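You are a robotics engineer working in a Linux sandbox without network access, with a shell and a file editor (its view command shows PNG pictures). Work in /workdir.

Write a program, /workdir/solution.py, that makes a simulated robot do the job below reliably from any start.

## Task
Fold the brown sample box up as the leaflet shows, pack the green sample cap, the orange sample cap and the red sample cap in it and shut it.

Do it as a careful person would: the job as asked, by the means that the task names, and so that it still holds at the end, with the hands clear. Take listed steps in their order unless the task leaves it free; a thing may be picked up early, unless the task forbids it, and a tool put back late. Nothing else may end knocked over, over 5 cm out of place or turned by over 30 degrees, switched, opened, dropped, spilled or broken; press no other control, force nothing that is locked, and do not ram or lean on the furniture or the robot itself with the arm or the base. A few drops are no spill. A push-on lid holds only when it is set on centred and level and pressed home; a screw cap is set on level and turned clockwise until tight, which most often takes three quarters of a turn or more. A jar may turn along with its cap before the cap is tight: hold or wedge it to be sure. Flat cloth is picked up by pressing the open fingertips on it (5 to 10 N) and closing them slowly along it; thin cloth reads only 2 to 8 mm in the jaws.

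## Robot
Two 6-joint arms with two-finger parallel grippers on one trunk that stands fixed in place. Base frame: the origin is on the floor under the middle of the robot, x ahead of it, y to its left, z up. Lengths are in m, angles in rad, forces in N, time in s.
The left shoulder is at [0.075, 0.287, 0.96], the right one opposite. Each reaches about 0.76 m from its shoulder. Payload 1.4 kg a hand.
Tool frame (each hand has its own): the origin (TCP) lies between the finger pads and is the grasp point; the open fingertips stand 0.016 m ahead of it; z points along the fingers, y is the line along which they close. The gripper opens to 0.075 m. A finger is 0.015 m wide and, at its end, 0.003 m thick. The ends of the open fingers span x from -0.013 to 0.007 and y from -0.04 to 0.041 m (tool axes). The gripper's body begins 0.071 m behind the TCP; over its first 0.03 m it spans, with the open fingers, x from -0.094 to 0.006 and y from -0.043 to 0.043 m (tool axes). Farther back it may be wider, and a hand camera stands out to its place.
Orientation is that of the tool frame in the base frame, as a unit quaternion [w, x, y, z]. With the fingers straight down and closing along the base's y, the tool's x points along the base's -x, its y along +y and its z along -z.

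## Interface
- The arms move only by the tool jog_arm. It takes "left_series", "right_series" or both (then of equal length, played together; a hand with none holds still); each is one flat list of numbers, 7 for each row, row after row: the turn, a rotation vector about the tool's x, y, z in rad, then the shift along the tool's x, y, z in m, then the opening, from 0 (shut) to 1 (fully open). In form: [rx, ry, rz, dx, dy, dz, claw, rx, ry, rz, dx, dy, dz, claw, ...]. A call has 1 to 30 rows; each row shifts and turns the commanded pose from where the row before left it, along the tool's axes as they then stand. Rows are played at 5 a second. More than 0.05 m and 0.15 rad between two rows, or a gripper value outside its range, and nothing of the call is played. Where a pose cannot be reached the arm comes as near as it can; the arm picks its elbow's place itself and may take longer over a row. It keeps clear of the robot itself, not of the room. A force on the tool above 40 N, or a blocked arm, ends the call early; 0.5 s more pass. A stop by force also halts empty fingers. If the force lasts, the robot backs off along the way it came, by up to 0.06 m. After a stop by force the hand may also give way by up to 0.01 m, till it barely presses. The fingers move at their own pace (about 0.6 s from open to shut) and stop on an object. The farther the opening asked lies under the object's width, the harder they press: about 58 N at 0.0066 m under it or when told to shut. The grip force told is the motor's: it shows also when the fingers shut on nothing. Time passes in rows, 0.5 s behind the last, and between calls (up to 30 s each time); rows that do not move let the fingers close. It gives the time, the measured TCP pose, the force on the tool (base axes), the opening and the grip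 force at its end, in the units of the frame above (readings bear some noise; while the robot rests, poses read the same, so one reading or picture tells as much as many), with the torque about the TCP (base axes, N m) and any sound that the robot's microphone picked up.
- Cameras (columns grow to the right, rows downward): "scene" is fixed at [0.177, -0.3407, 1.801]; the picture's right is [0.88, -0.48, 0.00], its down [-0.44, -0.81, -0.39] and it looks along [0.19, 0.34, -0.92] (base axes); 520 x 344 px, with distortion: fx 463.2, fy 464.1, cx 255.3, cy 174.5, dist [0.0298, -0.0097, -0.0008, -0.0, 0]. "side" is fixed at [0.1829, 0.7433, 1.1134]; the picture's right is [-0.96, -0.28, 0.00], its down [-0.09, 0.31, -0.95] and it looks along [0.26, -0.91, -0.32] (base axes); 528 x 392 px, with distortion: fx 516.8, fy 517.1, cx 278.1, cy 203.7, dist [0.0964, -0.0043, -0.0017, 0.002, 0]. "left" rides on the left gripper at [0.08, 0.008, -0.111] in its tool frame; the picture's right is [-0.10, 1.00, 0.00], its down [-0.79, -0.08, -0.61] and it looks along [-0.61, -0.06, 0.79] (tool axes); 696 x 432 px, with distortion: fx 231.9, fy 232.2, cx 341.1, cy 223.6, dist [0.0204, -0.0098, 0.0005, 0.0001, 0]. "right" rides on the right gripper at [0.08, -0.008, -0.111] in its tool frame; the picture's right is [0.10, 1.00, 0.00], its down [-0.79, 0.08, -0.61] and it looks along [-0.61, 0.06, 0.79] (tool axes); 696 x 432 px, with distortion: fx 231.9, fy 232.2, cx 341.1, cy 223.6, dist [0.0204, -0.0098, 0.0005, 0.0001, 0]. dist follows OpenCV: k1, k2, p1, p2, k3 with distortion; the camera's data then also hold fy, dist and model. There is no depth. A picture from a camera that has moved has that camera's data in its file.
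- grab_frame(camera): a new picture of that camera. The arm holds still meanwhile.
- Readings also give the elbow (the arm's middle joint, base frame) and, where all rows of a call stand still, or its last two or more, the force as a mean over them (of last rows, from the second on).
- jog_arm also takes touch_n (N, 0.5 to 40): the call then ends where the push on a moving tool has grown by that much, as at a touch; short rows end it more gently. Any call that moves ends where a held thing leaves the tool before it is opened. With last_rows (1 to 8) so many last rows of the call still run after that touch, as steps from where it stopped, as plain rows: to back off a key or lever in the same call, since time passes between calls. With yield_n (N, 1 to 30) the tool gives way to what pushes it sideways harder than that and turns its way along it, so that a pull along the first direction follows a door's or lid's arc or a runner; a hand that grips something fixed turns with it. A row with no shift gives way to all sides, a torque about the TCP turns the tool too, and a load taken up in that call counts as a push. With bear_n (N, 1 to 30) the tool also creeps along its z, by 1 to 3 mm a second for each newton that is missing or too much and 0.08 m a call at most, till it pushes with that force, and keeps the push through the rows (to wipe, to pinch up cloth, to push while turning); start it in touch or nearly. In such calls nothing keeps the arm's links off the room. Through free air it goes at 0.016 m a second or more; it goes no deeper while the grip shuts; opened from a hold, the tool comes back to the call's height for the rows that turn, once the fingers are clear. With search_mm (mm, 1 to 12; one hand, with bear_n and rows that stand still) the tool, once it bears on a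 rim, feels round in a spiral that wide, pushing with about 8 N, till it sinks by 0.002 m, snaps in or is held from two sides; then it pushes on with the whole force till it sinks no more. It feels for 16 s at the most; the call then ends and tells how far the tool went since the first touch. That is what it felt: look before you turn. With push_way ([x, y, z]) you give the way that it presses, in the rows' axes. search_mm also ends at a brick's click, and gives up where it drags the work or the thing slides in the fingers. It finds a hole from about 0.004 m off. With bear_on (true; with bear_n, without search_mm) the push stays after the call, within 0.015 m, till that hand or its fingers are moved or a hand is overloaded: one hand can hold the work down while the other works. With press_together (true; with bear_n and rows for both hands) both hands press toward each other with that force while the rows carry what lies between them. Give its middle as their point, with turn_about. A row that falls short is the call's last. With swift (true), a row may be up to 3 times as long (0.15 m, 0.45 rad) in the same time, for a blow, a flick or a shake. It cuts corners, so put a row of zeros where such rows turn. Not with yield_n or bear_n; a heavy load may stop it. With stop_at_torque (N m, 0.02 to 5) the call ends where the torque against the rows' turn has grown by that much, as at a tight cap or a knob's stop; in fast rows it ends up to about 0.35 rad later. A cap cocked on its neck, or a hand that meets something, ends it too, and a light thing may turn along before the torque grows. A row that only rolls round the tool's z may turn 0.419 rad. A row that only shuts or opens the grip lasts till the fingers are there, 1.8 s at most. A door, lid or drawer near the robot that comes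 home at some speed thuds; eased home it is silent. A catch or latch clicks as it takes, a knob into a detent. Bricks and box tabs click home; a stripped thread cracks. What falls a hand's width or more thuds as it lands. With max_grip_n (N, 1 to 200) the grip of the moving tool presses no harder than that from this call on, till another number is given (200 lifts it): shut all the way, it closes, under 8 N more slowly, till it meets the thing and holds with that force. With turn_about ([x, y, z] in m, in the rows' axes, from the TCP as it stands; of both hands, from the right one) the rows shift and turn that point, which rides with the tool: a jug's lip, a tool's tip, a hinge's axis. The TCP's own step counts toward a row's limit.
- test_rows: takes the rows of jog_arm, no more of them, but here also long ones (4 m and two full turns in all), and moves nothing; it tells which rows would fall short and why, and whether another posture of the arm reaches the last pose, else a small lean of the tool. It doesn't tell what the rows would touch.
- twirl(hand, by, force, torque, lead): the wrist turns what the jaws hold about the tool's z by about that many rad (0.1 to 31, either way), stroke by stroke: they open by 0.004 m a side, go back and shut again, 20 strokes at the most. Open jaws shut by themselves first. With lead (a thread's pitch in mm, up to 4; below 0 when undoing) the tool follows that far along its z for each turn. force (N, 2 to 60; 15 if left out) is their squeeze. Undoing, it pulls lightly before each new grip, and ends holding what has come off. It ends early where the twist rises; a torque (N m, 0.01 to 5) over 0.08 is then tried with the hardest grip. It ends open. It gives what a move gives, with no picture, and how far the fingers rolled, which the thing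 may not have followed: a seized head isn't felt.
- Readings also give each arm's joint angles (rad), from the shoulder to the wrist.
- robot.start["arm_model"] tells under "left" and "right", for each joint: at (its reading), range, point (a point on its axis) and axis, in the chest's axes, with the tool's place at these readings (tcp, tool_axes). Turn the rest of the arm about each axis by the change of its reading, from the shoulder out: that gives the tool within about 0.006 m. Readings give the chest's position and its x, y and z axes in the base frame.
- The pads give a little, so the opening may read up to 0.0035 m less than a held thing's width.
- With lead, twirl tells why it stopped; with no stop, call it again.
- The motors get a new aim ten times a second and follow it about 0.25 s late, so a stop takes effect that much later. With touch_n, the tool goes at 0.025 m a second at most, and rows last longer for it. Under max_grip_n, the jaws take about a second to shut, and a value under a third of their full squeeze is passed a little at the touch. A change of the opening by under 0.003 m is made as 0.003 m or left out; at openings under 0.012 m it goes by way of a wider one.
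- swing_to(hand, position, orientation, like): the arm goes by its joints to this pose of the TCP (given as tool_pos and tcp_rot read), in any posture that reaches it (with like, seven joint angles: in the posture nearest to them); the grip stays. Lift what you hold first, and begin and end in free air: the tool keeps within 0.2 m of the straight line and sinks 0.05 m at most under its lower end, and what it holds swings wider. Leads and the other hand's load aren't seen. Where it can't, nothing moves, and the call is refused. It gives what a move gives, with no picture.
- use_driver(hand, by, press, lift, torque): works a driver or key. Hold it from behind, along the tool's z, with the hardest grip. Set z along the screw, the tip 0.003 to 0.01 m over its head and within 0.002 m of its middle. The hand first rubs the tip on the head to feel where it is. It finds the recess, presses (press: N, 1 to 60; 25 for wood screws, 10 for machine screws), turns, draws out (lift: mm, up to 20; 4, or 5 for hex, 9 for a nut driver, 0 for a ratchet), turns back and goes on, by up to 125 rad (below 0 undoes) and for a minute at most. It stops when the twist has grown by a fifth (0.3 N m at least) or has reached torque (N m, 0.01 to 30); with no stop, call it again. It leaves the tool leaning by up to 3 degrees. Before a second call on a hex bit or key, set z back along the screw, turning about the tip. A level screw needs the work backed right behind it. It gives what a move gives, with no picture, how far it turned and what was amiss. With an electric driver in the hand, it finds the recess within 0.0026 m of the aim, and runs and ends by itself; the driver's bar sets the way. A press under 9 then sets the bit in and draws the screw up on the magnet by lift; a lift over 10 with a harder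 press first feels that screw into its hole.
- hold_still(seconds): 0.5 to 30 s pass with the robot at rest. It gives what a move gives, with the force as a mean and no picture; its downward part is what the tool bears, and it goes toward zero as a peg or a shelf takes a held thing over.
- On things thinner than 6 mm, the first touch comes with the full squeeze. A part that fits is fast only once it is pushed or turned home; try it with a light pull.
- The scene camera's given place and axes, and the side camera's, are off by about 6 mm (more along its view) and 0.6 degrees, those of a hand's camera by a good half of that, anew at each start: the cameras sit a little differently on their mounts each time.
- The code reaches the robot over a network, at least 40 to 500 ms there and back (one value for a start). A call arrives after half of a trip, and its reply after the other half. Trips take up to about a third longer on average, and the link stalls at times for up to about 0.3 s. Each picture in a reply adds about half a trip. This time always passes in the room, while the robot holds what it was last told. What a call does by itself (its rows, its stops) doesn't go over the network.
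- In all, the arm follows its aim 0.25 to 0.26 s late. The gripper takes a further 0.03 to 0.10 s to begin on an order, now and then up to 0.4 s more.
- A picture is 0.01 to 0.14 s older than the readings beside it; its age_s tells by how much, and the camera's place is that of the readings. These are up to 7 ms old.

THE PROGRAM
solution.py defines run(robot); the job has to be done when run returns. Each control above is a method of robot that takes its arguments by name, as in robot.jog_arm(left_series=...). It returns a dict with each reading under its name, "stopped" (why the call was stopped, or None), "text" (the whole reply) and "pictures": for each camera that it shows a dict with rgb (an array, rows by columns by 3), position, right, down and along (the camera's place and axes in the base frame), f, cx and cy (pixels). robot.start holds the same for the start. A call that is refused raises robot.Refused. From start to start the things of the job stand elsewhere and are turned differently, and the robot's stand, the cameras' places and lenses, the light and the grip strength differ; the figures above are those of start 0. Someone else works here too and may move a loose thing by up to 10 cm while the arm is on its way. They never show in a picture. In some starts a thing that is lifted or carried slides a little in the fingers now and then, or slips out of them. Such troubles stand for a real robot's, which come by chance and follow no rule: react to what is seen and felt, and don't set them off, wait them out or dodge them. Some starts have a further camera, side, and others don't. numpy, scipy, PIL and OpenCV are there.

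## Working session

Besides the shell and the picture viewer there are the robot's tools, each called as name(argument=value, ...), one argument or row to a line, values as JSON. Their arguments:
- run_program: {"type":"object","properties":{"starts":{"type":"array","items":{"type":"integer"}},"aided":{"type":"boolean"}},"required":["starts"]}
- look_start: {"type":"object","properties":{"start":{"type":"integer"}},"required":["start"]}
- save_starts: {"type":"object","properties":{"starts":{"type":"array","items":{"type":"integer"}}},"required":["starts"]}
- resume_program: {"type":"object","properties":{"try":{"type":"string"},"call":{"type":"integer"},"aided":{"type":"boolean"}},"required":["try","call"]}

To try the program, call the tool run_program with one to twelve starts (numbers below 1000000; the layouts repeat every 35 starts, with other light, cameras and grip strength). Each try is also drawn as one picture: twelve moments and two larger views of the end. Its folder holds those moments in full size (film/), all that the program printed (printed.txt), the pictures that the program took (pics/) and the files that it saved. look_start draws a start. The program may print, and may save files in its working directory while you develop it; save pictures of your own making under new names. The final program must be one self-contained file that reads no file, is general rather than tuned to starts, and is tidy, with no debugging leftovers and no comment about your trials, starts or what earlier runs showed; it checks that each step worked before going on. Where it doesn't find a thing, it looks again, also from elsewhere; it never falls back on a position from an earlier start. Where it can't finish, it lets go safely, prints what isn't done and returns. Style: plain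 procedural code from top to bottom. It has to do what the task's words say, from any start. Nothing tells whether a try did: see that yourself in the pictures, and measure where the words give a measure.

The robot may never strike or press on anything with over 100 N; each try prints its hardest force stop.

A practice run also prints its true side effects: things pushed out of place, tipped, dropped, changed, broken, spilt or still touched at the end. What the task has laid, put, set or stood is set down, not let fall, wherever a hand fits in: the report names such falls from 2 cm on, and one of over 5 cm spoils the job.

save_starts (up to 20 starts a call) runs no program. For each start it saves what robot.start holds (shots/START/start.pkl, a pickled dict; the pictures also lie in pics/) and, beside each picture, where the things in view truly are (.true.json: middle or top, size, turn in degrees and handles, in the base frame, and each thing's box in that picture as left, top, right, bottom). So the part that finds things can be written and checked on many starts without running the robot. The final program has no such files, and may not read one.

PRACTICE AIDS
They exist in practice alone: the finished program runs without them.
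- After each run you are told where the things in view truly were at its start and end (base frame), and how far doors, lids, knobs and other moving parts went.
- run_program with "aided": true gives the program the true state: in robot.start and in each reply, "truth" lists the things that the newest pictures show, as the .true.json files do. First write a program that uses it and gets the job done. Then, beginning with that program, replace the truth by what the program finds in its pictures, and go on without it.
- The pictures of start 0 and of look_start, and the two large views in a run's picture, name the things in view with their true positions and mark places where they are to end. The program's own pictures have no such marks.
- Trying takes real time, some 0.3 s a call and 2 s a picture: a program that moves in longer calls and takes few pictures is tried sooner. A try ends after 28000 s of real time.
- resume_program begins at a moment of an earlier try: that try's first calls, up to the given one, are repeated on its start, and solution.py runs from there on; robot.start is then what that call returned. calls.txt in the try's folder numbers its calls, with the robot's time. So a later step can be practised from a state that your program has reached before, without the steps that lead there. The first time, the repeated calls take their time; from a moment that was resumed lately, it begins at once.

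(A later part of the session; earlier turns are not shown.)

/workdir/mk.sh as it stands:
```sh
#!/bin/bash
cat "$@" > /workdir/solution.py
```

```bash
cd /workdir; cat lib2.py
```

```text
import numpy as np, cv2, json, pickle
from scipy.spatial.transform import Rotation as Rot
from scipy.optimize import least_squares
from scipy.ndimage import map_coordinates, gaussian_filter1d
np.set_printoptions(precision=4, suppress=True, linewidth=200)
OUT=open('out.txt','w')
def P(*a): print(*a,file=OUT,flush=True)
def rv(v): return Rot.from_rotvec(np.asarray(v,float)).as_matrix()
def q2m(q): return Rot.from_quat([q[1],q[2],q[3],q[0]]).as_matrix()
def m2q(R):
    x,y,z,w=Rot.from_matrix(R).as_quat(); return [float(w),float(x),float(y),float(z)]
def lg(R): return Rot.from_matrix(R).as_rotvec()
RD=np.diag([-1.,1,-1])
def Rz(a): c,s=np.cos(a),np.sin(a); return np.array([[c,-s,0],[s,c,0],[0,0,1]])
def Ry(a): c,s=np.cos(a),np.sin(a); return np.array([[c,0,s],[0,1,0],[-s,0,c]])
def Rx(a): c,s=np.cos(a),np.sin(a); return np.array([[1,0,0],[0,c,-s],[0,s,c]])
D=np.radians
R0=np.array([[0,0,1.],[0,1,0],[-1,0,0]])
LO=np.array([-2.58,-1.535,0.035,-1.535,0.035,-2.059]); HI=np.array([3.01,2.059,3.054,1.535,3.106,2.059])
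def ik(h,p,R):
    s=1 if h=='left' else -1
    W=np.asarray(p)-R@[0.044,0,0.1663]-[0.06,0.3*s,0.96]
    a1=np.arctan2(W[1],W[0]); M=Rz(-a1)@R@R0.T
    a5=np.arcsin(np.clip(M[1,0],-1,1)); phi=np.arctan2(-M[2,0],M[0,0]); a6=np.arctan2(-M[1,2],M[1,1])
    r=np.hypot(W[0],W[1])-0.02-0.074*np.cos(phi); z=W[2]+0.074*np.sin(phi)
    l1,l2=0.264,np.hypot(0.245,0.06); d=np.hypot(r,z)
    c=(d*d-l1*l1-l2*l2)/(2*l1*l2)
    if abs(c)>1: return None
    e=np.arccos(c); q2=np.arctan2(r,z)-np.arctan2(l2*np.sin(e),l1+l2*np.cos(e)); q3=e+np.arctan2(0.06,0.245)
    return np.array([-s*a1,q2,q3,phi-q2-q3+np.pi/2,np.pi/2+s*a5,-s*a6])
def margin(h,p,R):
    q=ik(h,p,R)
    if q is None: return -1
    return min(np.min(q-LO),np.min(HI-q),q[2]-0.24)
def fk(h,q):
    s=1 if h=='left' else -1
    R=Rz(-s*q[0]); p=np.array([0.06,0.3*s,0.96])+R@[0.02,0,0]
    R=R@Ry(q[1]); p=p+R@[0,0,0.264]
    R=R@Ry(q[2]-np.pi/2); p=p+R@[0.245,0,0.06]
    R=R@Ry(q[3]); p=p+R@[0.074,0,0]
    R=R@Rz(s*(q[4]-np.pi/2))@Rx(-s*q[5])@R0
    return p+R@[0.044,0,0.1663],R
def ori(yaw,pitch=0,roll=0):
    "fingers down, camera looking toward yaw; pitch>0 points the fingers toward yaw; roll about the heading"
    return Rz(D(yaw))@Rx(D(roll))@Ry(-D(pitch))@RD
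HANDS=('left','right'); SG={'left':1,'right':-1}
BAND=D([0.3,1.05,0.8,0.9,0.65,0.6])
TIP=np.array([0.001,0,0.016])
CAMR={'left':rv([-0.4963,-0.5477,1.6016]),'right':rv([-0.5335,-0.4838,1.4154])}
CAMP={'left':np.array([0.0804,0.0078,-0.111]),'right':np.array([0.0804,-0.0079,-0.111])}
class S: pass
LOG=[]
def joints(h): return np.delete(S.r[h+'_joint angles'],2)
def init(robot):
    S.robot=robot; S.r=robot.start; S.cmd={}; S.lag={}; S.claw={}; S.qd={}; S.dir={}; S.dq={}; S.off={}; S.aim={}; S.mount={}; S.pt={h:TIP for h in HANDS}; S.F={h:np.zeros(3) for h in HANDS}
    for h in HANDS:
        S.cmd[h]=(np.array(S.r[h+'_tool_pos']), q2m(S.r[h+'_tcp_rot'])); S.claw[h]=min(1,S.r[h+'_gripper_width']/0.075)
        S.lag[h]=np.array([BAND,BAND]); S.qd[h]=joints(h); S.dir[h]=np.zeros(6); S.dq[h]=np.zeros(6); S.off[h]=np.zeros(3); S.mount[h]=np.zeros(6); S.aim[h]=true(h)
    S.box=np.zeros(3)
def true(h,q=None):
    p,R=fk(h,(joints(h) if q is None else q)+S.dq[h]); return p+S.off[h]+R@S.pt[h],R
def solve(h,p,R):
    q=ik(h,p-R@S.pt[h]-S.off[h],R)
    if q is None: raise RuntimeError(f'{h} out of reach {p}')
    q=q-S.dq[h]
    if np.any(q<LO+0.03) or np.any(q>HI-0.03) or q[2]<0.3: raise RuntimeError(f'{h} joint limit {p} {np.degrees(q)}')
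    return q
def row(h,qc,claw):
    p0,Ra=S.cmd[h]; p,R=fk(h,qc); d=Ra.T@(p-p0); w=lg(Ra.T@R)
    k=min(1,0.049/max(np.linalg.norm(d),1e-9),0.148/max(np.linalg.norm(w),1e-9)); d*=k; w*=k
    S.cmd[h]=(p0+Ra@d,Ra@rv(w)); S.claw[h]=claw
    return [float(x) for x in (*w,*d,claw)]
KP=np.array([80,80,80,10,10,10.])
def qrow(h,q,claw,F):
    d=q-S.qd[h]; S.dir[h]=np.clip(S.dir[h]+d/D(0.15),-1,1); S.qd[h]=q
    return row(h,np.clip(q+np.where(S.dir[h]>0,*S.lag[h])*S.dir[h]+(jac(h,q,S.pt[h])[:3].T@F/KP if F.any() else 0),LO+[0.02,0.02,0.25,0.02,0.02,0.02],HI-0.02),claw)
def play(rows,**kw):
    N=len(next(iter(rows.values())))
    for i in range(0,N,30):
        S.r=S.robot.jog_arm(**{h+'_series':sum(r[i:i+30],[]) for h,r in rows.items()},**kw)
        extra=[l for l in S.r['text'].split('\n') if not l.startswith(('left_','right_','t:','chest','left joints','right joints'))]
        LOG.append(({h:ik(h,*S.cmd[h]) for h in HANDS},{k:v for k,v in S.r.items() if k!='pictures'})); pickle.dump(LOG,open('log.pkl','wb'))
        extra=[l for l in extra if not l.startswith('stops so far')]
        if extra or S.r['stopped']: P('  !!',S.r['t'],[e[:230] for e in extra])
        if any('out of reach' in e for e in extra): raise RuntimeError('unreachable')
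        if S.r['stopped']:
            for h in rows: rebase(h)
            return
def learn(h):
    lag=(ik(h,*S.cmd[h])-joints(h))*S.dir[h]
    for j in np.flatnonzero(np.abs(S.dir[h])>0.99): S.lag[h][int(S.dir[h][j]<0),j]=np.clip(lag[j],0.2*BAND[j],2.6*BAND[j])
def settle(*hs,tol=0.0012,n=3):
    for i in range(n+1):
        for h in hs: learn(h); S.qd[h]=joints(h)
        todo=[h for h in hs if np.linalg.norm(true(h)[0]-S.aim[h][0])>tol]
        if not todo or i==n: return i
        path({h:[()] for h in todo},hold=2)
def rebase(h):
    S.cmd[h]=(np.array(S.r[h+'_tool_pos']), q2m(S.r[h+'_tcp_rot'])); S.qd[h]=joints(h); S.dir[h]=np.zeros(6); S.aim[h]=true(h); S.F[h]=np.zeros(3)
def path(W,step=0.025,astep=0.11,hold=1,fstep=5,**kw):
    """W: hand -> list of (tip, R, claw, force); None keeps the value"""
    full={}
    for h,w in W.items():
        cur=(*S.aim[h],S.claw[h],S.F[h]); full[h]=[cur]
        for e in w:
            e=tuple(e)+(None,)*(4-len(e))
            cur=tuple(c if x is None else x for x,c in zip(e,cur)); full[h].append((np.asarray(cur[0],float),cur[1],cur[2],np.asarray(cur[3],float)*np.ones(3)))
    qs={h:[] for h in W}
    for k in range(len(next(iter(W.values())))):
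        n=max(max(np.linalg.norm(f[k+1][0]-f[k][0])/step,np.linalg.norm(lg(f[k][1].T@f[k+1][1]))/astep,np.linalg.norm(f[k+1][3]-f[k][3])/fstep) for f in full.values()); n=max(1,int(np.ceil(n-1e-6)))
        for h,f in full.items():
            (p0,Ra,c0,F0),(p1,Rb,c1,F1)=f[k],f[k+1]; w=lg(Ra.T@Rb)
            qs[h]+=[(solve(h,p0+(p1-p0)*i/n,Ra@rv(w*i/n)),c1,F0+(F1-F0)*i/n) for i in range(1,n+1)]
    rows={h:[qrow(h,*e) for e in qs[h]+qs[h][-1:]*hold] for h in W}
    for h in W: S.aim[h]=full[h][-1][:2]; S.F[h]=full[h][-1][3]
    play(rows,**kw)
def travel(W,hold=2,**kw):
    "joint-space move; W: hand -> (tip,R,claw)"
    q1={h:solve(h,*w[:2]) for h,w in W.items()}; q0=dict(S.qd); n=1
    for h in W:
        ps=[fk(h,q0[h]+(q1[h]-q0[h])*t) for t in np.linspace(0,1,11)]
        n=max(n,*[10*max(np.linalg.norm(b[0]-a[0])/0.04,np.linalg.norm(lg(a[1].T@b[1]))/0.125) for a,b in zip(ps,ps[1:])])
    n=int(np.ceil(n))
    rows={h:[qrow(h,q0[h]+(q1[h]-q0[h])*min(1,i/n),S.claw[h] if w[2] is None else w[2],np.zeros(3)) for i in range(1,n+1+hold)] for h,w in W.items()}
    for h,w in W.items(): S.aim[h]=(np.asarray(w[0],float),w[1]); S.F[h]=np.zeros(3)
    play(rows,**kw)
UP=np.array([0,0,1.])
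def home(*hs):
    travel({h:(np.array([0.33,SG[h]*0.30,0.90]),ori(0),None) for h in hs},hold=0)
def rebox():
    T=[]
    for c in ('side','scene'):
        grab(c); T+=[t for t in S.last['truth'] if t['name'] not in [k['name'] for k in T]]
    S.T=T; b=truebox(T); P('box',b[:2],np.degrees(b[2]).round(1),' '.join(f"{short(t['name'][17:])}{t['now']:.0f}" for t in sorted(T,key=lambda t:t['name']) if 'now' in t and abs(t['now'])>0.5)); S.box=b
def go(h,p=None,R=None,c=None,F=None,**kw): path({h:[(p,R,c,F)]},**kw)
def V(u,v,z): return Rz(S.box[2])@np.array([u,v,z],float)
def grab(c):
    S.last=S.robot.grab_frame(camera=c); return S.last['pictures'][c]
def B(u,v,z=0):
    "box frame, mm, z above the table"
    return np.r_[S.box[:2],0.74]+Rz(S.box[2])@np.array([u,v,z])/1000
def inB(p): return Rz(-S.box[2])@(p-np.r_[S.box[:2],0.74])*1000
def O(yaw,pitch=0,roll=0): return Rz(S.box[2])@ori(yaw,pitch,roll)
GEO={'front wall':(-87.4,0),'back wall':(87.1,0),'inner wall':(-134.5,0),'left back ear':(86.6,121.9),'right back ear':(86.6,-121.9),'left front ear':(-89,122),'right front ear':(-89,-122),'left side':(0,122.1),'right side':(0,-122.1),'wall top':(-111.2,0),'lid':(169.3,0),'left lid wing':(171.7,112.3),'right lid wing':(171.7,-112.3)}
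PIV={'front wall':(-66.7,0),'back wall':(66.6,0),'left side':(0,101.5),'right side':(0,-101.5)}
def truebox(truth):
    A=[(0,0) for t in truth if t['name']=='brown sample box'];Bb=[t['centre'][:2] for t in truth if t['name']=='brown sample box']
    for t in truth:
        n=t['name'][17:]
        if n in PIV: A.append(PIV[n]);Bb.append(t['pivot'][:2])
    if len(A)<2: return None
    A=np.array(A)/1e3;Bb=np.array(Bb); a=A-A.mean(0);b=Bb-Bb.mean(0)
    y=np.arctan2((a[:,0]*b[:,1]-a[:,1]*b[:,0]).sum(),(a*b).sum())
    return np.r_[Bb.mean(0)-Rz(y)[:2,:2]@A.mean(0),y]
def short(n): return ''.join(w[0] for w in n.split()).upper() if ' ' in n else n
def st(tag,*hs,r=None):
    T=(r or S.r).get('truth',[]); s=f"{tag:10s} t{S.r['t']:.0f}"
    for h in hs:
        p,R=true(h); s+=f" {h[0]}{np.round(inB(p),1)} e{np.round(inB(p)-inB(S.aim[h][0]),1)} r{np.round(np.degrees(lg(R@S.aim[h][1].T)),1)} w{S.r[h+'_gripper_width']*1e3:.0f} F{np.round(S.r.get(h+'_mean force',S.r[h+'_force']))}"
    s+=' '+' '.join(f"{short(t['name'][17:])}{t['now']:.0f}" for t in sorted(T,key=lambda t:t['name']) if 'now' in t and abs(t['now'])>0.5)
    b=truebox(T)
    if b is not None:
        bx=[t for t in T if t['name']=='brown sample box']
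        s+=f" box{np.round(inB(np.r_[b[:2],0])[:2])} {np.degrees(b[2]-S.box[2]):.1f}"+(f" z{bx[0]['centre'][2]*1e3-741:.0f} tilt{bx[0]['tilt']}" if bx and (bx[0]['tilt'] or bx[0]['centre'][2]>0.7425) else '')
    P(s)
def cal0():
    S.dq={'left':D([0.16,0.15,1.33,-2.16,-0.1,2.39]),'right':D([-0.07,0.27,0.93,-4.23,-1.04,-0.59])}
    S.off={'left':np.array([1.4,2.3,5.8])/1e3,'right':np.array([-7,-1.1,3.1])/1e3}
    S.off['right'][2]+=0.002
    for h in HANDS: S.aim[h]=true(h)
def jac(h,q,pt=np.zeros(3)):
    p,R=fk(h,q); J=np.zeros((6,6))
    for j in range(6):
        p1,R1=fk(h,q+1e-5*np.eye(6)[j]); J[:3,j]=(p1+R1@pt-p-R@pt)/1e-5; J[3:,j]=lg(R1@R.T)/1e-5
    return J
def use(h,y=0,x=1,z=16):
    pt=np.array([x,y,z])/1e3; p,R=S.aim[h]; S.aim[h]=(p+R@(pt-S.pt[h]),R); S.pt[h]=pt
def ang(n):
    T=[t['now'] for t in S.r.get('truth',[]) if t['name'][17:]==n]
    return T[0] if T else None
def sync(h):
    p,R=fk(h,joints(h)); S.r=S.robot.swing_to(hand=h,position=[float(x) for x in p],orientation=m2q(R)); q=ik(h,p,R)
    S.cmd[h]=(p,R); S.qd[h]=q; S.dir[h]=np.zeros(6); S.aim[h]=true(h,q); S.F[h]=np.zeros(3)
def resume(robot):
    if 'left_tool_pos' not in robot.start: robot.start=robot.hold_still(seconds=0.5)
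    init(robot); cal0()
    for h in HANDS: sync(h)
    rebox()
def L(yaw,lu=0,lv=0): return rv(V(D(lv),-D(lu),0))@O(yaw)
```

```bash
cd /workdir; cat exp/p2.py; cat exp/e19.py; cat exp/p1.py; cat dry.py
```

```text
def snap(c,name):
    cv2.imwrite(name+'.png',grab(c)['rgb'][:,:,::-1])
def A(n):
    T=[t['now'] for t in S.T if t['name'][17:]==n] if 'DRY' not in globals() else [20]
    return T[0] if T else 0
def hover(h,p,R,c=0,up=0.012,high=0.05,n=2,**kw):
    travel({h:(p+max(high,up+0.02)*UP,R,c)},hold=0,**kw); go(h,p+up*UP,step=0.015,hold=3); return settle(h,n=n)
def hold(h,u,v,R,N=14):
    use(h); hover(h,B(u,v,3),R,high=0.075,n=0,max_grip_n=200)
    path({h:[(B(u,v,3),),(None,None,None,-N*UP)]},hold=1,step=0.005,fstep=2.5); st('hold',h)
def unhold(h):
    path({h:[(None,None,None,0),(S.aim[h][0]+0.075*UP,)]},fstep=7,hold=0)
def pinch(h,s,u,R0,grip=10,press=16,w=72,top=30):
    R=lambda r: rv(V(D(s*r),0,0))@R0
    k=np.sign(R0[:,1]@V(0,-s,0)); vin=148.5-w
    use(h,k*(w/2+1.5)); hover(h,B(u,s*vin,3),R(-3.8),c=w/75,max_grip_n=200)
    path({h:[(B(u,s*vin,3),),(None,None,None,-press*UP)]},hold=1,step=0.005,fstep=3); st('press',h)
    go(h,c=(w-32)/75,hold=1,max_grip_n=grip); w1=S.r[h+'_gripper_width']*1e3; st('pinch',h)
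    use(h,k*(w1/2+1.5)); p=S.aim[h][0]
    go(h,p,R(top),astep=0.09,hold=0); st('rolled',h)
    go(h,c=1,hold=1,max_grip_n=200)
    path({h:[(p+0.01*UP,None,None,0),(p+0.05*UP,R(5))]},fstep=10,hold=0)
def pushside(h,s,u,R,th0,top=158,wait=10):
    use(h)
    def arc(a,f=2.5):
        c,n=np.cos(D(a)),np.sin(D(a)); k=np.clip((a-55)/40,0,1)
        p=(1-k)*np.array([41*c-2,41*n-7])+k*np.array([31*c+4.5*n,1.5+31*n-4.5*c])
        return (B(u,s*(101.5+p[0]),max(6,p[1])),R,None,V(0,-s*n,c)*f*k)
    hover(h,B(u,s*151,6),R,up=0.0); st('low',h)
    path({h:[(B(u,s*(104+41*np.cos(D(th0))),7),)]+[arc(a) for a in np.linspace(th0+10,top,14)]},hold=1,step=0.012); st('over',h)
    S.r=S.robot.hold_still(seconds=wait); st('held',h)
    path({h:[arc(a,0) for a in np.linspace(top,70,5)]+[(B(u,s*135,45),),(B(u,s*135,70),)]},hold=0); st('free',h)
def pushear(h,s,e,o0,o1,side=84,top=142,wait=8,a0=-28):
    "e=-1 front, +1 back"
    use(h); ax=np.array([0,s*np.cos(D(side)),np.sin(D(side))]); d0=np.array([e,0,0.]); n0=np.array([0,-s*np.sin(D(side)),np.cos(D(side))])
    def arc(a,f=1.5,r=34,off=5.5):
        d=d0*np.cos(D(a))+n0*np.sin(D(a)); n=-d0*np.sin(D(a))+n0*np.cos(D(a)); k=np.clip((a-40)/70,0,1)
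        p=np.array([e*63.2,s*101.5,1.5])+ax*(11+9*k)+r*d-off*n
        return (B(*p),L(*(np.array(o0)*(1-k)+np.array(o1)*k)),None,V(*n)*f*np.clip(a/top,0,1))
    hover(h,*arc(a0)[:2],up=0.0,high=0.06,n=1); st('start',h)
    path({h:[arc(a) for a in np.linspace(a0,30,5)]},hold=0,step=0.015); st('a30',h)
    path({h:[arc(a) for a in np.linspace(40,top,9)]},hold=2,step=0.015); st('over',h)
    S.r=S.robot.hold_still(seconds=wait)
    path({h:[arc(a,0) for a in np.linspace(top,65,5)]+[(arc(65)[0]+0.05*UP,)]},hold=0); st('free',h)
HR=('right',-10,-50,(-28,5,20)); HL=('left',0,52,(2,1,-30))
def holder(H): hold(*H[:3],L(*H[3]))
def sides():
    holder(HR); pushside('left',1,25,L(5,-11,-20),25); home('left'); unhold('right'); home('right'); rebox()
    holder(HL); pushside('right',-1,-30,L(0,16,20),22)
def ears():
    pushear('right',-1,-1,(-100,0,15),(-125,10,5)); pushear('right',-1,1,(-123,17,6),(-110,15,-3)); home('right'); unhold('left'); home('left'); rebox()
    holder(HR)
    pushear('left',1,1,(0,0,-25),(-40,-10,0)); pushear('left',1,-1,(-10,-14,-20),(-60,0,0)); home('left'); unhold('right'); home('right'); rebox()
def run(robot):
    resume(robot); sides(); ears()
def movecap(h,a,b,yaw0,yaw1,p0=0,p1=0):
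    use(h); a=np.r_[a,0.749]; b=np.r_[b,0.750]
    travel({h:(a+0.06*UP,ori(yaw0,p0),1)})
    go(h,a,step=0.015,hold=2)
    go(h,c=0,hold=3,max_grip_n=12); st('grip',h)
    path({h:[(a+0.02*UP,),(b+0.02*UP,ori(yaw1,p1)),(b,)]},hold=2)
    go(h,c=1,hold=2,max_grip_n=200); go(h,b+0.06*UP)
def drag(goal,N=9):
    c0=S.box.copy(); d=goal[2]-c0[2]; mid0=B(40,0,3); S.box=np.array(goal); mid1=B(40,0,3); S.box=c0
    for h in HANDS: use(h)
    n=int(np.ceil(abs(d)/D(60))); d/=n*0.88
    def tip(h,t): return mid0+(mid1-mid0)*t+Rz(d*(t-0.5))@np.array([-0.02,SG[h]*0.115,0])
    def F(h,t): v=tip(h,t+0.01)-tip(h,t); return -N*UP+0.4*N*v/np.linalg.norm(v)
    R={h:ori(-SG[h]*20,10,-SG[h]*10) for h in HANDS}
    travel({h:(tip(h,0)+0.04*UP,R[h],0) for h in HANDS})
    path({h:[(tip(h,0),),(None,None,None,-N*UP)] for h in HANDS},step=0.012,hold=2); st('down',*HANDS)
    path({h:[(tip(h,t),None,None,F(h,t)) for t in np.linspace(0.1,1,10)] for h in HANDS},step=0.015,hold=1); st('dragged',*HANDS)
    path({h:[(true(h)[0],None,None,0),(true(h)[0]+0.05*UP,)] for h in HANDS})
def pinch(h,s,u,vin,vout,roll,grip=10,press=16,astep=0.14):
    w=vout-vin-1.5
    R=lambda r: O(0,0,s*r)
    use(h,-s*(w/2+1.5))
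    travel({h:(B(u,s*vin,40),R(-4.5),w/75)},max_grip_n=200)
    path({h:[(B(u,s*vin,3),),(None,None,None,-press*UP)]},hold=2,step=0.012); st('press',h)
    go(h,c=0,hold=1,max_grip_n=grip); st('pinch',h)
    w=S.r[h+'_gripper_width']*1e3
    use(h,-s*(w/2+1.5)); p=S.aim[h][0]
    go(h,p,R(roll),astep=astep,hold=0); st('rolled',h)
    go(h,c=1,hold=1,max_grip_n=200)
    path({h:[(p+0.02*UP,None,None,0),(p+0.05*UP,R(0))]},fstep=10,hold=0); st('up',h)
def hold(h,u,v,R,N=14):
    use(h); travel({h:(B(u,v,70),R,0)},hold=0,max_grip_n=200)
    path({h:[(B(u,v,3),),(None,None,None,-N*UP)]},hold=1,step=0.015); st('hold',h)
def unhold(h):
    path({h:[(None,None,None,0),(S.aim[h][0]+0.075*UP,)]},fstep=10,hold=0)
def pushside(h,s,u,R,th0,top=134,wait=10):
    use(h)
    def arc(a,f=2.5,r=32):
        c,n=np.cos(D(a)),np.sin(D(a)); k=4*np.clip((55-a)/20,0,1)*(f>0); off=np.interp(a,[60,110],[6,4.5])
        return (B(u,s*(101.5+r*c+off*n),max(1,1.5+r*n-off*c)),R,None,V(0,s*(-f*n-k*c),f*c-k*n))
    travel({h:(B(u,s*155,40),R,0)},hold=0)
    path({h:[(B(u,s*152,1),),(B(u,s*140,1),)]},step=0.012,hold=1); st('under',h)
    path({h:[arc(a) for a in np.linspace(th0,top,12)]},hold=1); st('over',h)
    S.r=S.robot.hold_still(seconds=wait); st('held',h)
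    path({h:[arc(a,0) for a in np.linspace(top,62,5)]+[(B(u,s*140,45),),(B(u,s*140,70),)]},hold=0); st('free',h)
def pushear(h,s,e,R,side=78,top=134,wait=8,z=20):
    "e=-1 front, +1 back"
    use(h); ax=np.array([0,s*np.cos(D(side)),np.sin(D(side))]); d0=np.array([e,0,0.]); n0=np.array([0,-s*np.sin(D(side)),np.cos(D(side))])
    def arc(a,r=34,off=6.5):
        d=d0*np.cos(D(a))+n0*np.sin(D(a)); n=-d0*np.sin(D(a))+n0*np.cos(D(a))
        p=np.array([e*63.2,s*101.5,1.5])+ax*z+r*d-off*n
        return (B(*p),R)
    p0=arc(-20)[0]
    travel({h:(p0+0.05*UP,R,0)},hold=0)
    path({h:[arc(a) for a in np.linspace(-20,top,12)]},hold=2,step=0.015); st('over',h)
    S.r=S.robot.hold_still(seconds=wait); st('held',h)
    path({h:[arc(a) for a in np.linspace(top,60,5)]+[(arc(60)[0]+0.05*UP,)]},hold=0); st('free',h)
def sides():
    for h,s,u,n in (('left',1,20,'left side'),('right',-1,-35,'right side')):
        for i in range(2):
            pinch(h,s,u,82,148,22+4*i); rebox()
        o='right' if s>0 else 'left'
        home(h)
        hold(o,*((-10,-10,O(-10,15,20)) if s>0 else (10,20,O(-70,15,0))))
        pushside(h,s,u,O(0,0,-25) if s>0 else O(0,12,18),12)
        for e in (-1,1):
            pass
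        home(h); unhold(o); home(o); rebox()
"dry run of solution.py with an ideal robot: reach and clearances.  dry.py x y yawdeg"
import sys,numpy as np
src=open('solution.py').read().replace("OUT=open('out.txt','w')","OUT=open('/dev/null','w')").replace("pickle.dump(LOG,open('log.pkl','wb'))","pass")
G={'__name__':'dry'}; exec(src,G)
fk,ik,rv,m2q,q2m,Rz,Ry,S=[G[k] for k in 'fk ik rv m2q q2m Rz Ry S'.split()]
def spheres(h,q,w):
    p,R=fk(h,q); L=[(x,y,-90,22) for x in(-75,-44,-13) for y in(-24,24)]+[(88,0,-111,32),(40,0,-115,12),(-44,0,-130,35),(-44,0,-166,40)]
    L+=[(x,s*(w/2+t),z,r) for s in(1,-1) for x,t,z,r in((-2,0,4,8),(-10,0,-18,14),(-22,-4,-48,22))]
    C=[p+R@np.array(l[:3])/1e3 for l in L]; r=[l[3]/1e3 for l in L]
    s=G['SG'][h]; A=Rz(-s*q[0]); e=np.array([0.06,0.3*s,0.96])+A@[0.02,0,0]+A@Ry(q[1])@[0,0,0.264]; j4=e+A@Ry(q[1]+q[2]-np.pi/2)@[0.245,0,0.06]
    for t in np.linspace(0,1,6): C.append(j4+(e-j4)*t); r.append(0.04)
    return np.array(C),np.array(r)
def pts(h,q):
    p,R=fk(h,q); s=G['SG'][h]; A=Rz(-s*q[0]); e=np.array([0.06,0.3*s,0.96])+A@[0.02,0,0]+A@Ry(q[1])@[0,0,0.264]; j4=e+A@Ry(q[1]+q[2]-np.pi/2)@[0.245,0,0.06]
    return np.array([p+R@np.array(l)/1e3 for l in ((-20,0,-45),(-80,0,-86),(-10,0,-86),(80,0,-111),(-44,0,-120),(-44,0,-166))]+[j4])
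RB=np.array([44,51,35,28,40,45,45])/1e3; RA=np.array([25,23,22,0,54,67,45])/1e3
def body(k): return (np.linalg.norm(np.maximum(np.c_[k[:,0]-0.154,np.abs(k[:,1])-0.373,k[:,2]-0.842],0),axis=1)-RB).min()
class Fake:
    def __init__(s):
        s.q={h:ik(h,np.array([0.33,G['SG'][h]*0.3,0.92]),G['RD']) for h in G['HANDS']}; s.c={h:fk(h,q) for h,q in s.q.items()}; s.w={h:0 for h in s.q}; s.t=0; s.start=s.read(); s.reset()
    def reset(s): s.m={'arms':1,'plate':1,'table':1,'joint':9}
    def read(s):
        r={'t':s.t,'text':'','stopped':None,'truth':[],'pictures':{}}
        for h,q in s.q.items():
            p,R=fk(h,q); r.update({h+'_tool_pos':p,h+'_tcp_rot':m2q(R),h+'_joint angles':np.insert(q,2,0),h+'_gripper_width':max(0.003,s.w[h]*0.075),h+'_force':np.zeros(3)})
        return r
    def jog_arm(s,**kw):
        rows={h:np.reshape(kw[h+'_series'],(-1,7)) for h in s.q if h+'_series' in kw}
        for i in range(len(next(iter(rows.values())))):
            s.t+=0.2
            for h,r in rows.items():
                p,R=s.c[h]; s.c[h]=(p+R@r[i,3:6],R@rv(r[i,:3])); s.w[h]=r[i,6]; qc=ik(h,*s.c[h])
                if qc is None: print('   unreachable row'); continue
                s.q[h]=np.clip(s.q[h],qc-G['BAND'],qc+G['BAND']); s.m['joint']=min(s.m['joint'],G['margin'](h,*s.c[h]))
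            (A,a),(B,b)=[spheres(h,s.q[h]+S.dq[h],s.w[h]*75) for h in s.q]
            K=[pts(h,s.q[h]) for h in s.q]
            s.m['arms']=min(s.m['arms'],(np.linalg.norm(A[:,None]-B,axis=2)-a[:,None]-b).min(),(np.linalg.norm(K[0][:,None]-K[1],axis=2)-RA[:,None]-RA).min())
            for C,r,k in ((A,a,K[0]),(B,b,K[1])):
                s.m['plate']=min(s.m['plate'],body(k),(np.hypot(C[:,0]-0.05,C[:,1])-0.03-r).min()); s.m['table']=min(s.m['table'],(C[:10,2]-0.74-r[:10]).min())
        s.t+=1.2; return s.read()
    def swing_to(s,hand,position,orientation): s.c[hand]=(np.array(position),q2m(orientation)); s.q[hand]=ik(hand,*s.c[hand]); return s.read()
    def hold_still(s,seconds): s.t+=seconds; return s.read()
F=Fake()
def st(tag,*hs,**k):
    m=F.m; print(f"{tag:10s} t{F.t:.0f} arms {m['arms']*1e3:.0f} plate {m['plate']*1e3:.0f} table {m['table']*1e3:.0f} joint {np.degrees(m['joint']):.0f}"+('  <<<' if min(m['arms'],m['plate'],m['table'])<0.01 or m['joint']<0.07 else '')) if '-v' in sys.argv or min(m['arms']-0.012,m['plate'],m['table'])<0.015 or m['joint']<0.1 else 0; F.reset()
a=[float(x) for x in sys.argv[1:4]]
G.update(st=st,grab=lambda c:None,snap=lambda *a:None,rebox=lambda:None,truebox=lambda t:np.array([a[0],a[1],np.radians(a[2])]),DRY=True)
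_r=G['init']
def init(r): _r(r); S.box=np.array([a[0],a[1],np.radians(a[2])])
G['init']=init
try: G['run'](F); st('end'); print('dry ok',round(F.t))
except RuntimeError as e:
    import traceback; print([f'{f.name}:{f.lineno}' for f in traceback.extract_tb(e.__traceback__)][1:-2],e)
```

```bash
cd /workdir; ls start0/pics; ls runs; cat runs/026_start0/out.txt | tail -30; ls runs/026_start0 runs/026_start0/film
```

```text
000_left.json
000_left.png
000_right.json
000_right.png
000_scene.json
000_scene.png
000_side.json
000_side.png
003_start0
004_start0
005_start0
005_start17
005_start5
006_start0
007_start0
008_start0
009_start0
010_start0
011_start0
012_start0
013_start0
014_start0
015_start0
016_start0
017_start0
018_start0
019_start0
020_start0
021_start0
022_start0
023_start0
024_start0
025_start0
026_start0
hold       t227 r[-10.  -48.6   2.4] e[-0.   1.4 -0.6] r[0.2 0.  0.2] w0 F[ 0. -1. 17.] LS25 RS22 box[-0. -0.] -0.1
low        t236 l[ 25.  152.5   6.3] e[-0.   0.5  0.3] r[ 0.  -0.  -0.1] w0 F[ 1. -0.  1.] LS25 RS22 box[-0. -0.] -0.1
over       t240 l[ 26.3 147.3   4.1] e[  1.3  69.5 -16.3] r[8.7 9.8 0.2] w0 F[-10.   9.   4.] LS18 RS22 box[ 0. -0.] -0.1
held       t251 l[ 26.7 146.    4.4] e[  1.7  68.2 -16. ] r[8.7 9.8 0.4] w0 F[-10.   9.   5.] LS18 RS22 box[ 0. -2.] -0.3
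free       t253 l[ 25.8 134.6  70.4] e[ 0.8 -0.4  0.4] r[ 0.  -0.   0.1] w0 F[-0.  1. -2.] LS27 RS22 box[ 0. -2.] -0.3
box [0.3748 0.0196] 49.0 LS27 RS22
hold       t271 l[-0.6 56.   1.9] e[-0.6  4.  -1.1] r[ 0.4  0.1 -0.2] w0 F[-1.  2. 20.] LS27 RS22 box[ 0. -2.] 0.1
low        t280 r[ -32.5 -151.7    3.5] e[-2.5  0.3 -2.5] r[-0.1  0.4 -0. ] w0 F[ 6.  2. -1.] LS27 RS22 box[-0. -2.] -0.1
over       t284 r[-30.9 -88.3  21.5] e[ -0.9 -10.6   1.1] r[-0.4 -1.1 -0.3] w0 F[ 4. -2.  2.] LS27 RBE-1 RFE-1 RS134 box[-0. -2.] -0.1
held       t295 r[-30.8 -87.6  20.8] e[-0.8 -9.8  0.4] r[-0.4 -1.2 -0.3] w0 F[ 5. -3.  3.] LS27 RBE-3 RFE-3 RS136 box[-0. -2.] -0.1
free       t298 r[ -31.9 -139.1   63.8] e[-1.9 -4.1 -6.2] r[-1.  -0.1 -0.3] w0 F[ 0.  0. -2.] LS27 RBE-1 RFE-1 RS81 box[-0. -2.] -0.1
start      t304 r[ -96.4 -121.3   19.4] e[-5.1  0.8 -2.1] r[-0.4  0.5  0. ] w0 F[-4. -3.  1.] LS27 RFE2 RS81 box[-0. -2.] -0.1
over       t308 r[-71.2 -96.2  31.6] e[-28.2 -19.1   5.4] r[-5.8  1.7 -0.7] w0 F[-7. -9.  3.] FW-2 IW2 LS27 RBE-1 RFE8 RS111 WT1 box[ 1. -3.] 0.4
held       t317 r[-71.1 -96.2  31.5] e[-28.  -19.2   5.3] r[-5.8  1.7 -0.7] w0 F[-7. -9.  3.] FW-1 IW1 LS27 RBE-1 RFE7 RS111 box[ 1. -3.] 0.4
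free       t319 r[-79.2 -85.1  79.3] e[ 6.2 -6.5  3.3] r[ 1.1 -1.5 -0.2] w0 F[-0. -1. -1.] IW1 LS27 RS81 box[ 1. -3.] 0.4
start      t326 r[  88.9 -133.5   26.3] e[ -2.4 -11.4   4.9] r[-1.2 -1.5 -1. ] w0 F[ 1. -3.  7.] IW1 LS27 RS59 box[ 1. -3.] 0.5
over       t330 r[  60.4 -100.7   37.9] e[ 17.3 -23.6  11.8] r[ 1.1 -5.6 -1.9] w0 F[ 7.  4. -1.] BW-1 FW1 IW1 LS27 RBE8 RS108 box[ 0. -3.] 0.4
held       t338 r[ 57.7 -99.3  36.4] e[ 14.7 -22.3  10.2] r[ 0.9 -5.  -1.8] w0 F[ 6.  3. -0.] FW1 IW1 LS27 RBE5 RS110 box[ 0. -3.] 0.4
free       t341 r[ 89.7 -86.7  78.7] e[ 4.4 -8.1  2.7] r[ 0.2 -1.4 -0.5] w0 F[-1. -0. -2.] IW1 LS27 RBE1 RS81 box[ 0. -3.] 0.5
box [0.3772 0.0178] 49.4 IW1 LS27 RFE-1 RS81
hold       t359 r[-11.6 -44.7   1.9] e[-1.6  5.3 -1.1] r[-0.1  0.7  0.2] w0 F[-6. -2. 17.] IW1 LS27 RBE1 RFE-1 RS81 box[-0. -2.] 0.2
start      t365 l[ 90.7 122.   21.2] e[-0.7 -0.1 -0.3] r[-0.  -0.   0.1] w0 F[ 0. -1.  1.] IW1 LS27 RBE1 RFE-1 RS81 box[-0. -2.] 0.2
over       t369 l[37.3 90.3 21.6] e[-5.7 13.3 -4.5] r[ 1.   3.1 -0. ] w0 F[ 4. -2. -2.] IW1 LS27 RBE1 RFE-1 RS81 box[-0. -2.] 0.2
held       t378 l[37.3 90.7 22.5] e[-5.7 13.7 -3.7] r[ 1.  3. -0.] w0 F[ 4. -2. -1.] IW1 LS27 RBE1 RFE-1 RS80 box[-0. -2.] 0.3
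free       t380 l[87.3 72.7 74.5] e[ 1.9 -5.9 -1.5] r[-0.9 -0.6  0.4] w0 F[ 0. -1. -1.] IW1 LS27 RBE1 RFE-1 RS80 box[-0. -2.] 0.3
start      t386 l[-90.9 122.8  20.7] e[ 0.5  0.7 -0.8] r[ 0.2 -0.1 -0.2] w0 F[-2.  3.  1.] IW1 LS27 RBE1 RFE-1 RS80 box[-0. -2.] 0.3
over       t390 l[-37.2  82.1  24.2] e[ 5.9  5.1 -2. ] r[1.5 0.2 0. ] w0 F[ 2. -2. -1.] IW1 LS27 RBE1 RFE-1 RS80 box[-0. -2.] 0.3
held       t399 l[-36.5  82.7  24.2] e[ 6.5  5.7 -2. ] r[1.5 0.3 0. ] w0 F[ 2. -2. -1.] IW1 LS27 RBE1 RFE-1 RS80 box[-0. -3.] 0.2
free       t401 l[-85.   76.9  71.8] e[ 0.3 -1.7 -4.2] r[-0.3 -0.4 -0. ] w0 F[ 1. -1. -2.] IW1 LS27 RBE1 RFE-1 RS80 box[-0. -3.] 0.2
box [0.379 0.016] 49.5 IW1 LS27 RFE-1 RS80
runs/026_start0:
calls.txt
film
film.png
log.pkl
out.txt
pics
printed.txt
solution.py

runs/026_start0/film:
00_158s.png
01_179s.png
02_189s.png
03_203s.png
04_218s.png
05_251s.png
06_263s.png
07_295s.png
08_338s.png
09_378s.png
10_399s.png
11_409s.png
```

View /workdir/start0/pics/000_scene.png

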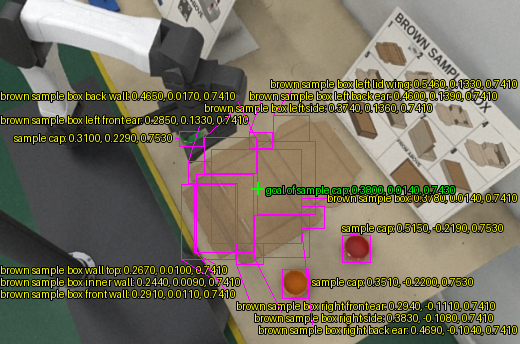

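View /workdir/start0/pics/000_side.png

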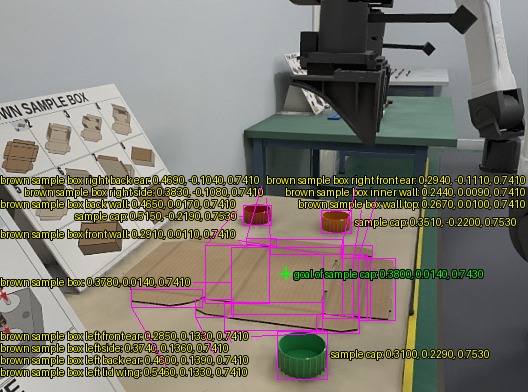

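```bash
cd /workdir; sed -i 's/pushear(.left.,1,-1,(-10,-14,-20),(-60,0,0))/pushear("left",1,-1,(-20,-8,-20),(-60,0,0))/' exp/p2.py; ./mk.sh lib2.py exp/p2.py exp/e19.py; python dry.py 0.3735 0.021 49
```

```text
start      t162 arms 130 plate -5 table 19 joint 29  <<<
a30        t164 arms 106 plate -5 table 19 joint 29  <<<
over       t168 arms 40 plate -0 table 19 joint 40  <<<
free       t179 arms 38 plate 11 table 19 joint 45
dry ok 188
```

```bash
cd /workdir; cat design.py; cat exp/e19.py; for o in "-10,-14,-20" "-10,-22,-15" "10,-20,-20" "20,-20,-15" "30,-15,-20"; do sed -i "s/pushear(\"left\",1,-1,([^)]*)/pushear(\"left\",1,-1,($o)/" exp/p2.py; ./mk.sh lib2.py exp/p2.py exp/e19.py; echo $o; python dry.py 0.3735 0.021 49; done
```

```text
"orientation search. best([(hand,points,(lu,lv) wished,weight),...])"
import sys
exec(open('lib2.py').read().replace("open('out.txt','w')","sys.stdout"))
SP=np.array([(x,y,-90) for x in(-75,-44,-13) for y in(-24,24)]+[(88,0,-111),(40,0,-115),(-44,0,-120),(-44,0,-166),(-20,0,-45),(-80,0,-86)])/1e3
RA=np.array([22]*6+[32,12,54,67,25,23,45])/1e3; RB=np.array([22]*6+[28,12,40,45,44,51,45])/1e3; RT=np.array([22]*6+[28,12,35,40])/1e3
def balls(h,tip,R):
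    p=tip-R@TIP; q=ik(h,p,R)
    if q is None: return None,-0.1-np.hypot(p[0]-0.06,p[1]-0.3*SG[h])
    s=SG[h]; A=Rz(-s*q[0]); j4=np.array([0.06,0.3*s,0.96])+A@([0.02,0,0]+Ry(q[1])@[0,0,0.264]+Ry(q[1]+q[2]-np.pi/2)@[0.245,0,0.06])
    return np.vstack([p+SP@R.T,j4]),np.degrees(min(np.min(q-LO),np.min(HI-q),q[2]-D(35)))*0.002
POSES=[(0.37,0,58),(0.39,0,53)]
def clear(spec,x,floor):
    m={'joint':1,'body':1,'table':1,'arms':1}
    for b in POSES:
        S.box=np.array([b[0],b[1],D(b[2])]); K=[]
        for (h,pts,_,_),o in zip(spec,np.reshape(x,(-1,3))):
            k=[]
            for p in pts:
                C,j=balls(h,B(*p),L(*o)); m['joint']=min(m['joint'],j)
                if C is None: continue
                m['body']=min(m['body'],(np.linalg.norm(np.maximum(np.c_[C[:,0]-0.154,np.abs(C[:,1])-0.373,C[:,2]-0.842],0),axis=1)-RB).min())
                m['table']=min(m['table'],(C[:10,2]-0.74-floor-RT).min()+0.02); k.append(C)
            K.append(k)
        Kl,Kr=[np.array(sum([k for k,s in zip(K,spec) if s[0]==h],[])).reshape(-1,3) for h in HANDS]
        if len(Kl) and len(Kr): m['arms']=min(m['arms'],(np.linalg.norm(Kl[:,None]-Kr,axis=2)-np.tile(RA,len(Kl)//len(RA))[:,None]-np.tile(RA,len(Kr)//len(RA))).min())
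    return m
def best(tag,spec,floor=0.0,yaws=None,n=3):
    from scipy.optimize import minimize
    def f(x):
        m=clear(spec,x,floor); o=np.reshape(x,(-1,3))
        return sum((max(0,(0.05 if k=='arms' else 0.035)-v)*100)**2 for k,v in m.items())+sum(np.sum(np.array(w[:2])*(Rz(-D(w[2] if len(w)>2 else 0))[:2,:2]@(oo[1:]-l)/10)**2) for (_,_,l,w),oo in zip(spec,o))*0.3
    rng=np.random.default_rng(0); res=[]
    X=[np.concatenate([[rng.choice(yaws[i]) if yaws and yaws[i] else rng.uniform(-180,180),*(np.array(s[2])+rng.normal(0,10,2))] for i,s in enumerate(spec)]) for _ in range(60)]; X.sort(key=f)
    free=np.array([not(yaws and yaws[i//3] and i%3==0) for i in range(3*len(spec))])
    for x in X[:n]:
        def g(y): z=x.copy(); z[free]=y; return f(z)
        r=minimize(g,x[free],method='Nelder-Mead',options={'maxfev':150*len(spec)+50,'initial_simplex':np.vstack([x[free],x[free]+12*np.eye(free.sum())])}); z=x.copy(); z[free]=r.x; res.append((r.fun,z))
    res.sort(key=lambda r:r[0])
    for v,x in res[:2]: print(tag,f'{v:.1f}',[(s[0][0],*np.round(o).astype(int).tolist()) for s,o in zip(spec,np.reshape(x,(-1,3)))],{k:round(v*1e3) for k,v in clear(spec,x,floor).items()})
def run(robot):
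    resume(robot); sides(); ears()
-10,-14,-20
start      t162 arms 131 plate 4 table 19 joint 27  <<<
a30        t164 arms 112 plate 4 table 19 joint 27  <<<
over       t168 arms 39 plate 14 table 19 joint 36
dry ok 188
-10,-22,-15
dry ok 188
10,-20,-20
dry ok 190
20,-20,-15
dry ok 190
30,-15,-20
['run:244', 'ears:242', 'pushear:229', 'hover:196'] left joint limit [0.2209 0.0335 0.8103] [ 44.9001   3.874  151.7133   3.6915  76.862  124.1824]
```

```bash
cd /workdir; o="-10,-22,-15"; sed -i "s/pushear(\"left\",1,-1,([^)]*)/pushear(\"left\",1,-1,($o)/" exp/p2.py; ./mk.sh lib2.py exp/p2.py exp/e19.py
```

```text
(no output)
```

resume_program(
  try="026_start0",
  call=109,
  aided=true,
)

```text
start 0: the program ran to its end; ended at 414 s after 67 calls; force stops 0; side effects: none; picture: runs/027_start0/film.png
truly, at the start (base frame, m): brown sample box middle [0.378, 0.014, 0.741], turned -88.0 degrees; sample cap middle [0.31, 0.229, 0.753], turned -104.0 degrees; brown sample box inside top [0.38, 0.014, 0.743], turned -88.0 degrees; sample cap middle [0.351, -0.22, 0.753], turned 77.0 degrees; sample cap middle [0.515, -0.219, 0.753], turned 14.0 degrees; brown sample box left front ear middle [0.285, 0.133, 0.741], turned to 0.0 degrees (shut 90.0, open 0.0); brown sample box wall top middle [0.267, 0.01, 0.741], turned to -0.0 degrees (shut 90.0, open 0.0); brown sample box inner wall middle [0.244, 0.009, 0.741], turned to 0.0 degrees (shut 90.0, open 0.0); brown sample box front wall middle [0.291, 0.011, 0.741], turned to -0.0 degrees (shut 90.0, open 0.0); brown sample box left side middle [0.374, 0.136, 0.741], turned to 0.0 degrees (shut 90.0, open 0.0); brown sample box right front ear middle [0.294, -0.111, 0.741], turned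 to 0.0 degrees (shut 90.0, open 0.0); brown sample box left back ear middle [0.46, 0.139, 0.741], turned to 0.0 degrees (shut 90.0, open 0.0); brown sample box back wall middle [0.465, 0.017, 0.741], turned to -0.0 degrees (shut 90.0, open 0.0); brown sample box right side middle [0.383, -0.108, 0.741], turned to 0.0 degrees (shut 90.0, open 0.0); brown sample box right back ear middle [0.469, -0.104, 0.741], turned to 0.0 degrees (shut 90.0, open 0.0); brown sample box left lid wing middle [0.546, 0.133, 0.741], turned to 0.0 degrees (shut 90.0, open 0.0)
truly, at the end (base frame, m): brown sample box middle [0.377, 0.014, 0.741], turned -40.0 degrees; sample cap middle [0.248, 0.419, 0.753], turned -133.0 degrees; brown sample box inside top [0.378, 0.015, 0.743], turned -40.0 degrees; sample cap middle [0.459, -0.331, 0.753], turned 77.0 degrees; sample cap middle [0.515, -0.219, 0.753], turned 14.0 degrees; brown sample box left lid wing middle [0.4, 0.218, 0.742], turned to 0.0 degrees (shut 90.0, open 0.0); brown sample box left back ear middle [0.339, 0.158, 0.747], turned to -0.3 degrees (shut 90.0, open 0.0); brown sample box right front ear middle [0.411, -0.13, 0.752], turned to -1.0 degrees (shut 90.0, open 0.0); brown sample box left side middle [0.283, 0.091, 0.747], turned to 16.0 degrees (shut 90.0, open 0.0); brown sample box inner wall middle [0.291, -0.09, 0.742], turned to -0.0 degrees (shut 90.0, open 0.0); brown sample box lid middle [0.485, 0.144, 0.742], turned to -0.0 degrees (shut 90.0, open 0.0); brown sample box wall top middle [0.306, -0.072, 0.742], turned to -0.0 degrees (shut 90.0, open 0.0); brown sample box lid flap middle [0.534, 0.204, 0.742], turned to -0.0 degrees (shut 90.0, open 0.0); brown sample box back wall middle [0.432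, 0.081, 0.742], turned to 0.0 degrees (shut 90.0, open 0.0); brown sample box front wall middle [0.321, -0.053, 0.742], turned to 0.3 degrees (shut 90.0, open 0.0); brown sample box right side middle [0.468, -0.062, 0.753], turned to 32.7 degrees (shut 90.0, open 0.0)
truly, parts that move: brown sample box left front ear turns from 90 (shut) to 0 (open) degrees: 0 at the start, -1.1 to 0.3 on the way, -1.1 at the end; brown sample box wall top turns from 90 (shut) to 0 (open) degrees: -0 at the start, -0 to -0 on the way, -0 at the end; brown sample box inner wall turns from 90 (shut) to 0 (open) degrees: 0 at the start, 0 to 0 on the way, -0 at the end; brown sample box front wall turns from 90 (shut) to 0 (open) degrees: -0 at the start, -0 to 0.4 on the way, 0.3 at the end; brown sample box left side turns from 90 (shut) to 0 (open) degrees: 0 at the start, 0 to 57 on the way, 16 at the end; brown sample box right front ear turns from 90 (shut) to 0 (open) degrees: 0 at the start, -2.6 to 0.1 on the way, -1 at the end; brown sample box left back ear turns from 90 (shut) to 0 (open) degrees: 0 at the start, -1.5 to 0.4 on the way, -0.3 at the end; brown sample box back wall turns from 90 (shut) to 0 (open) degrees: -0 at the start, -0 to 0.3 on the way, 0 at the end
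```

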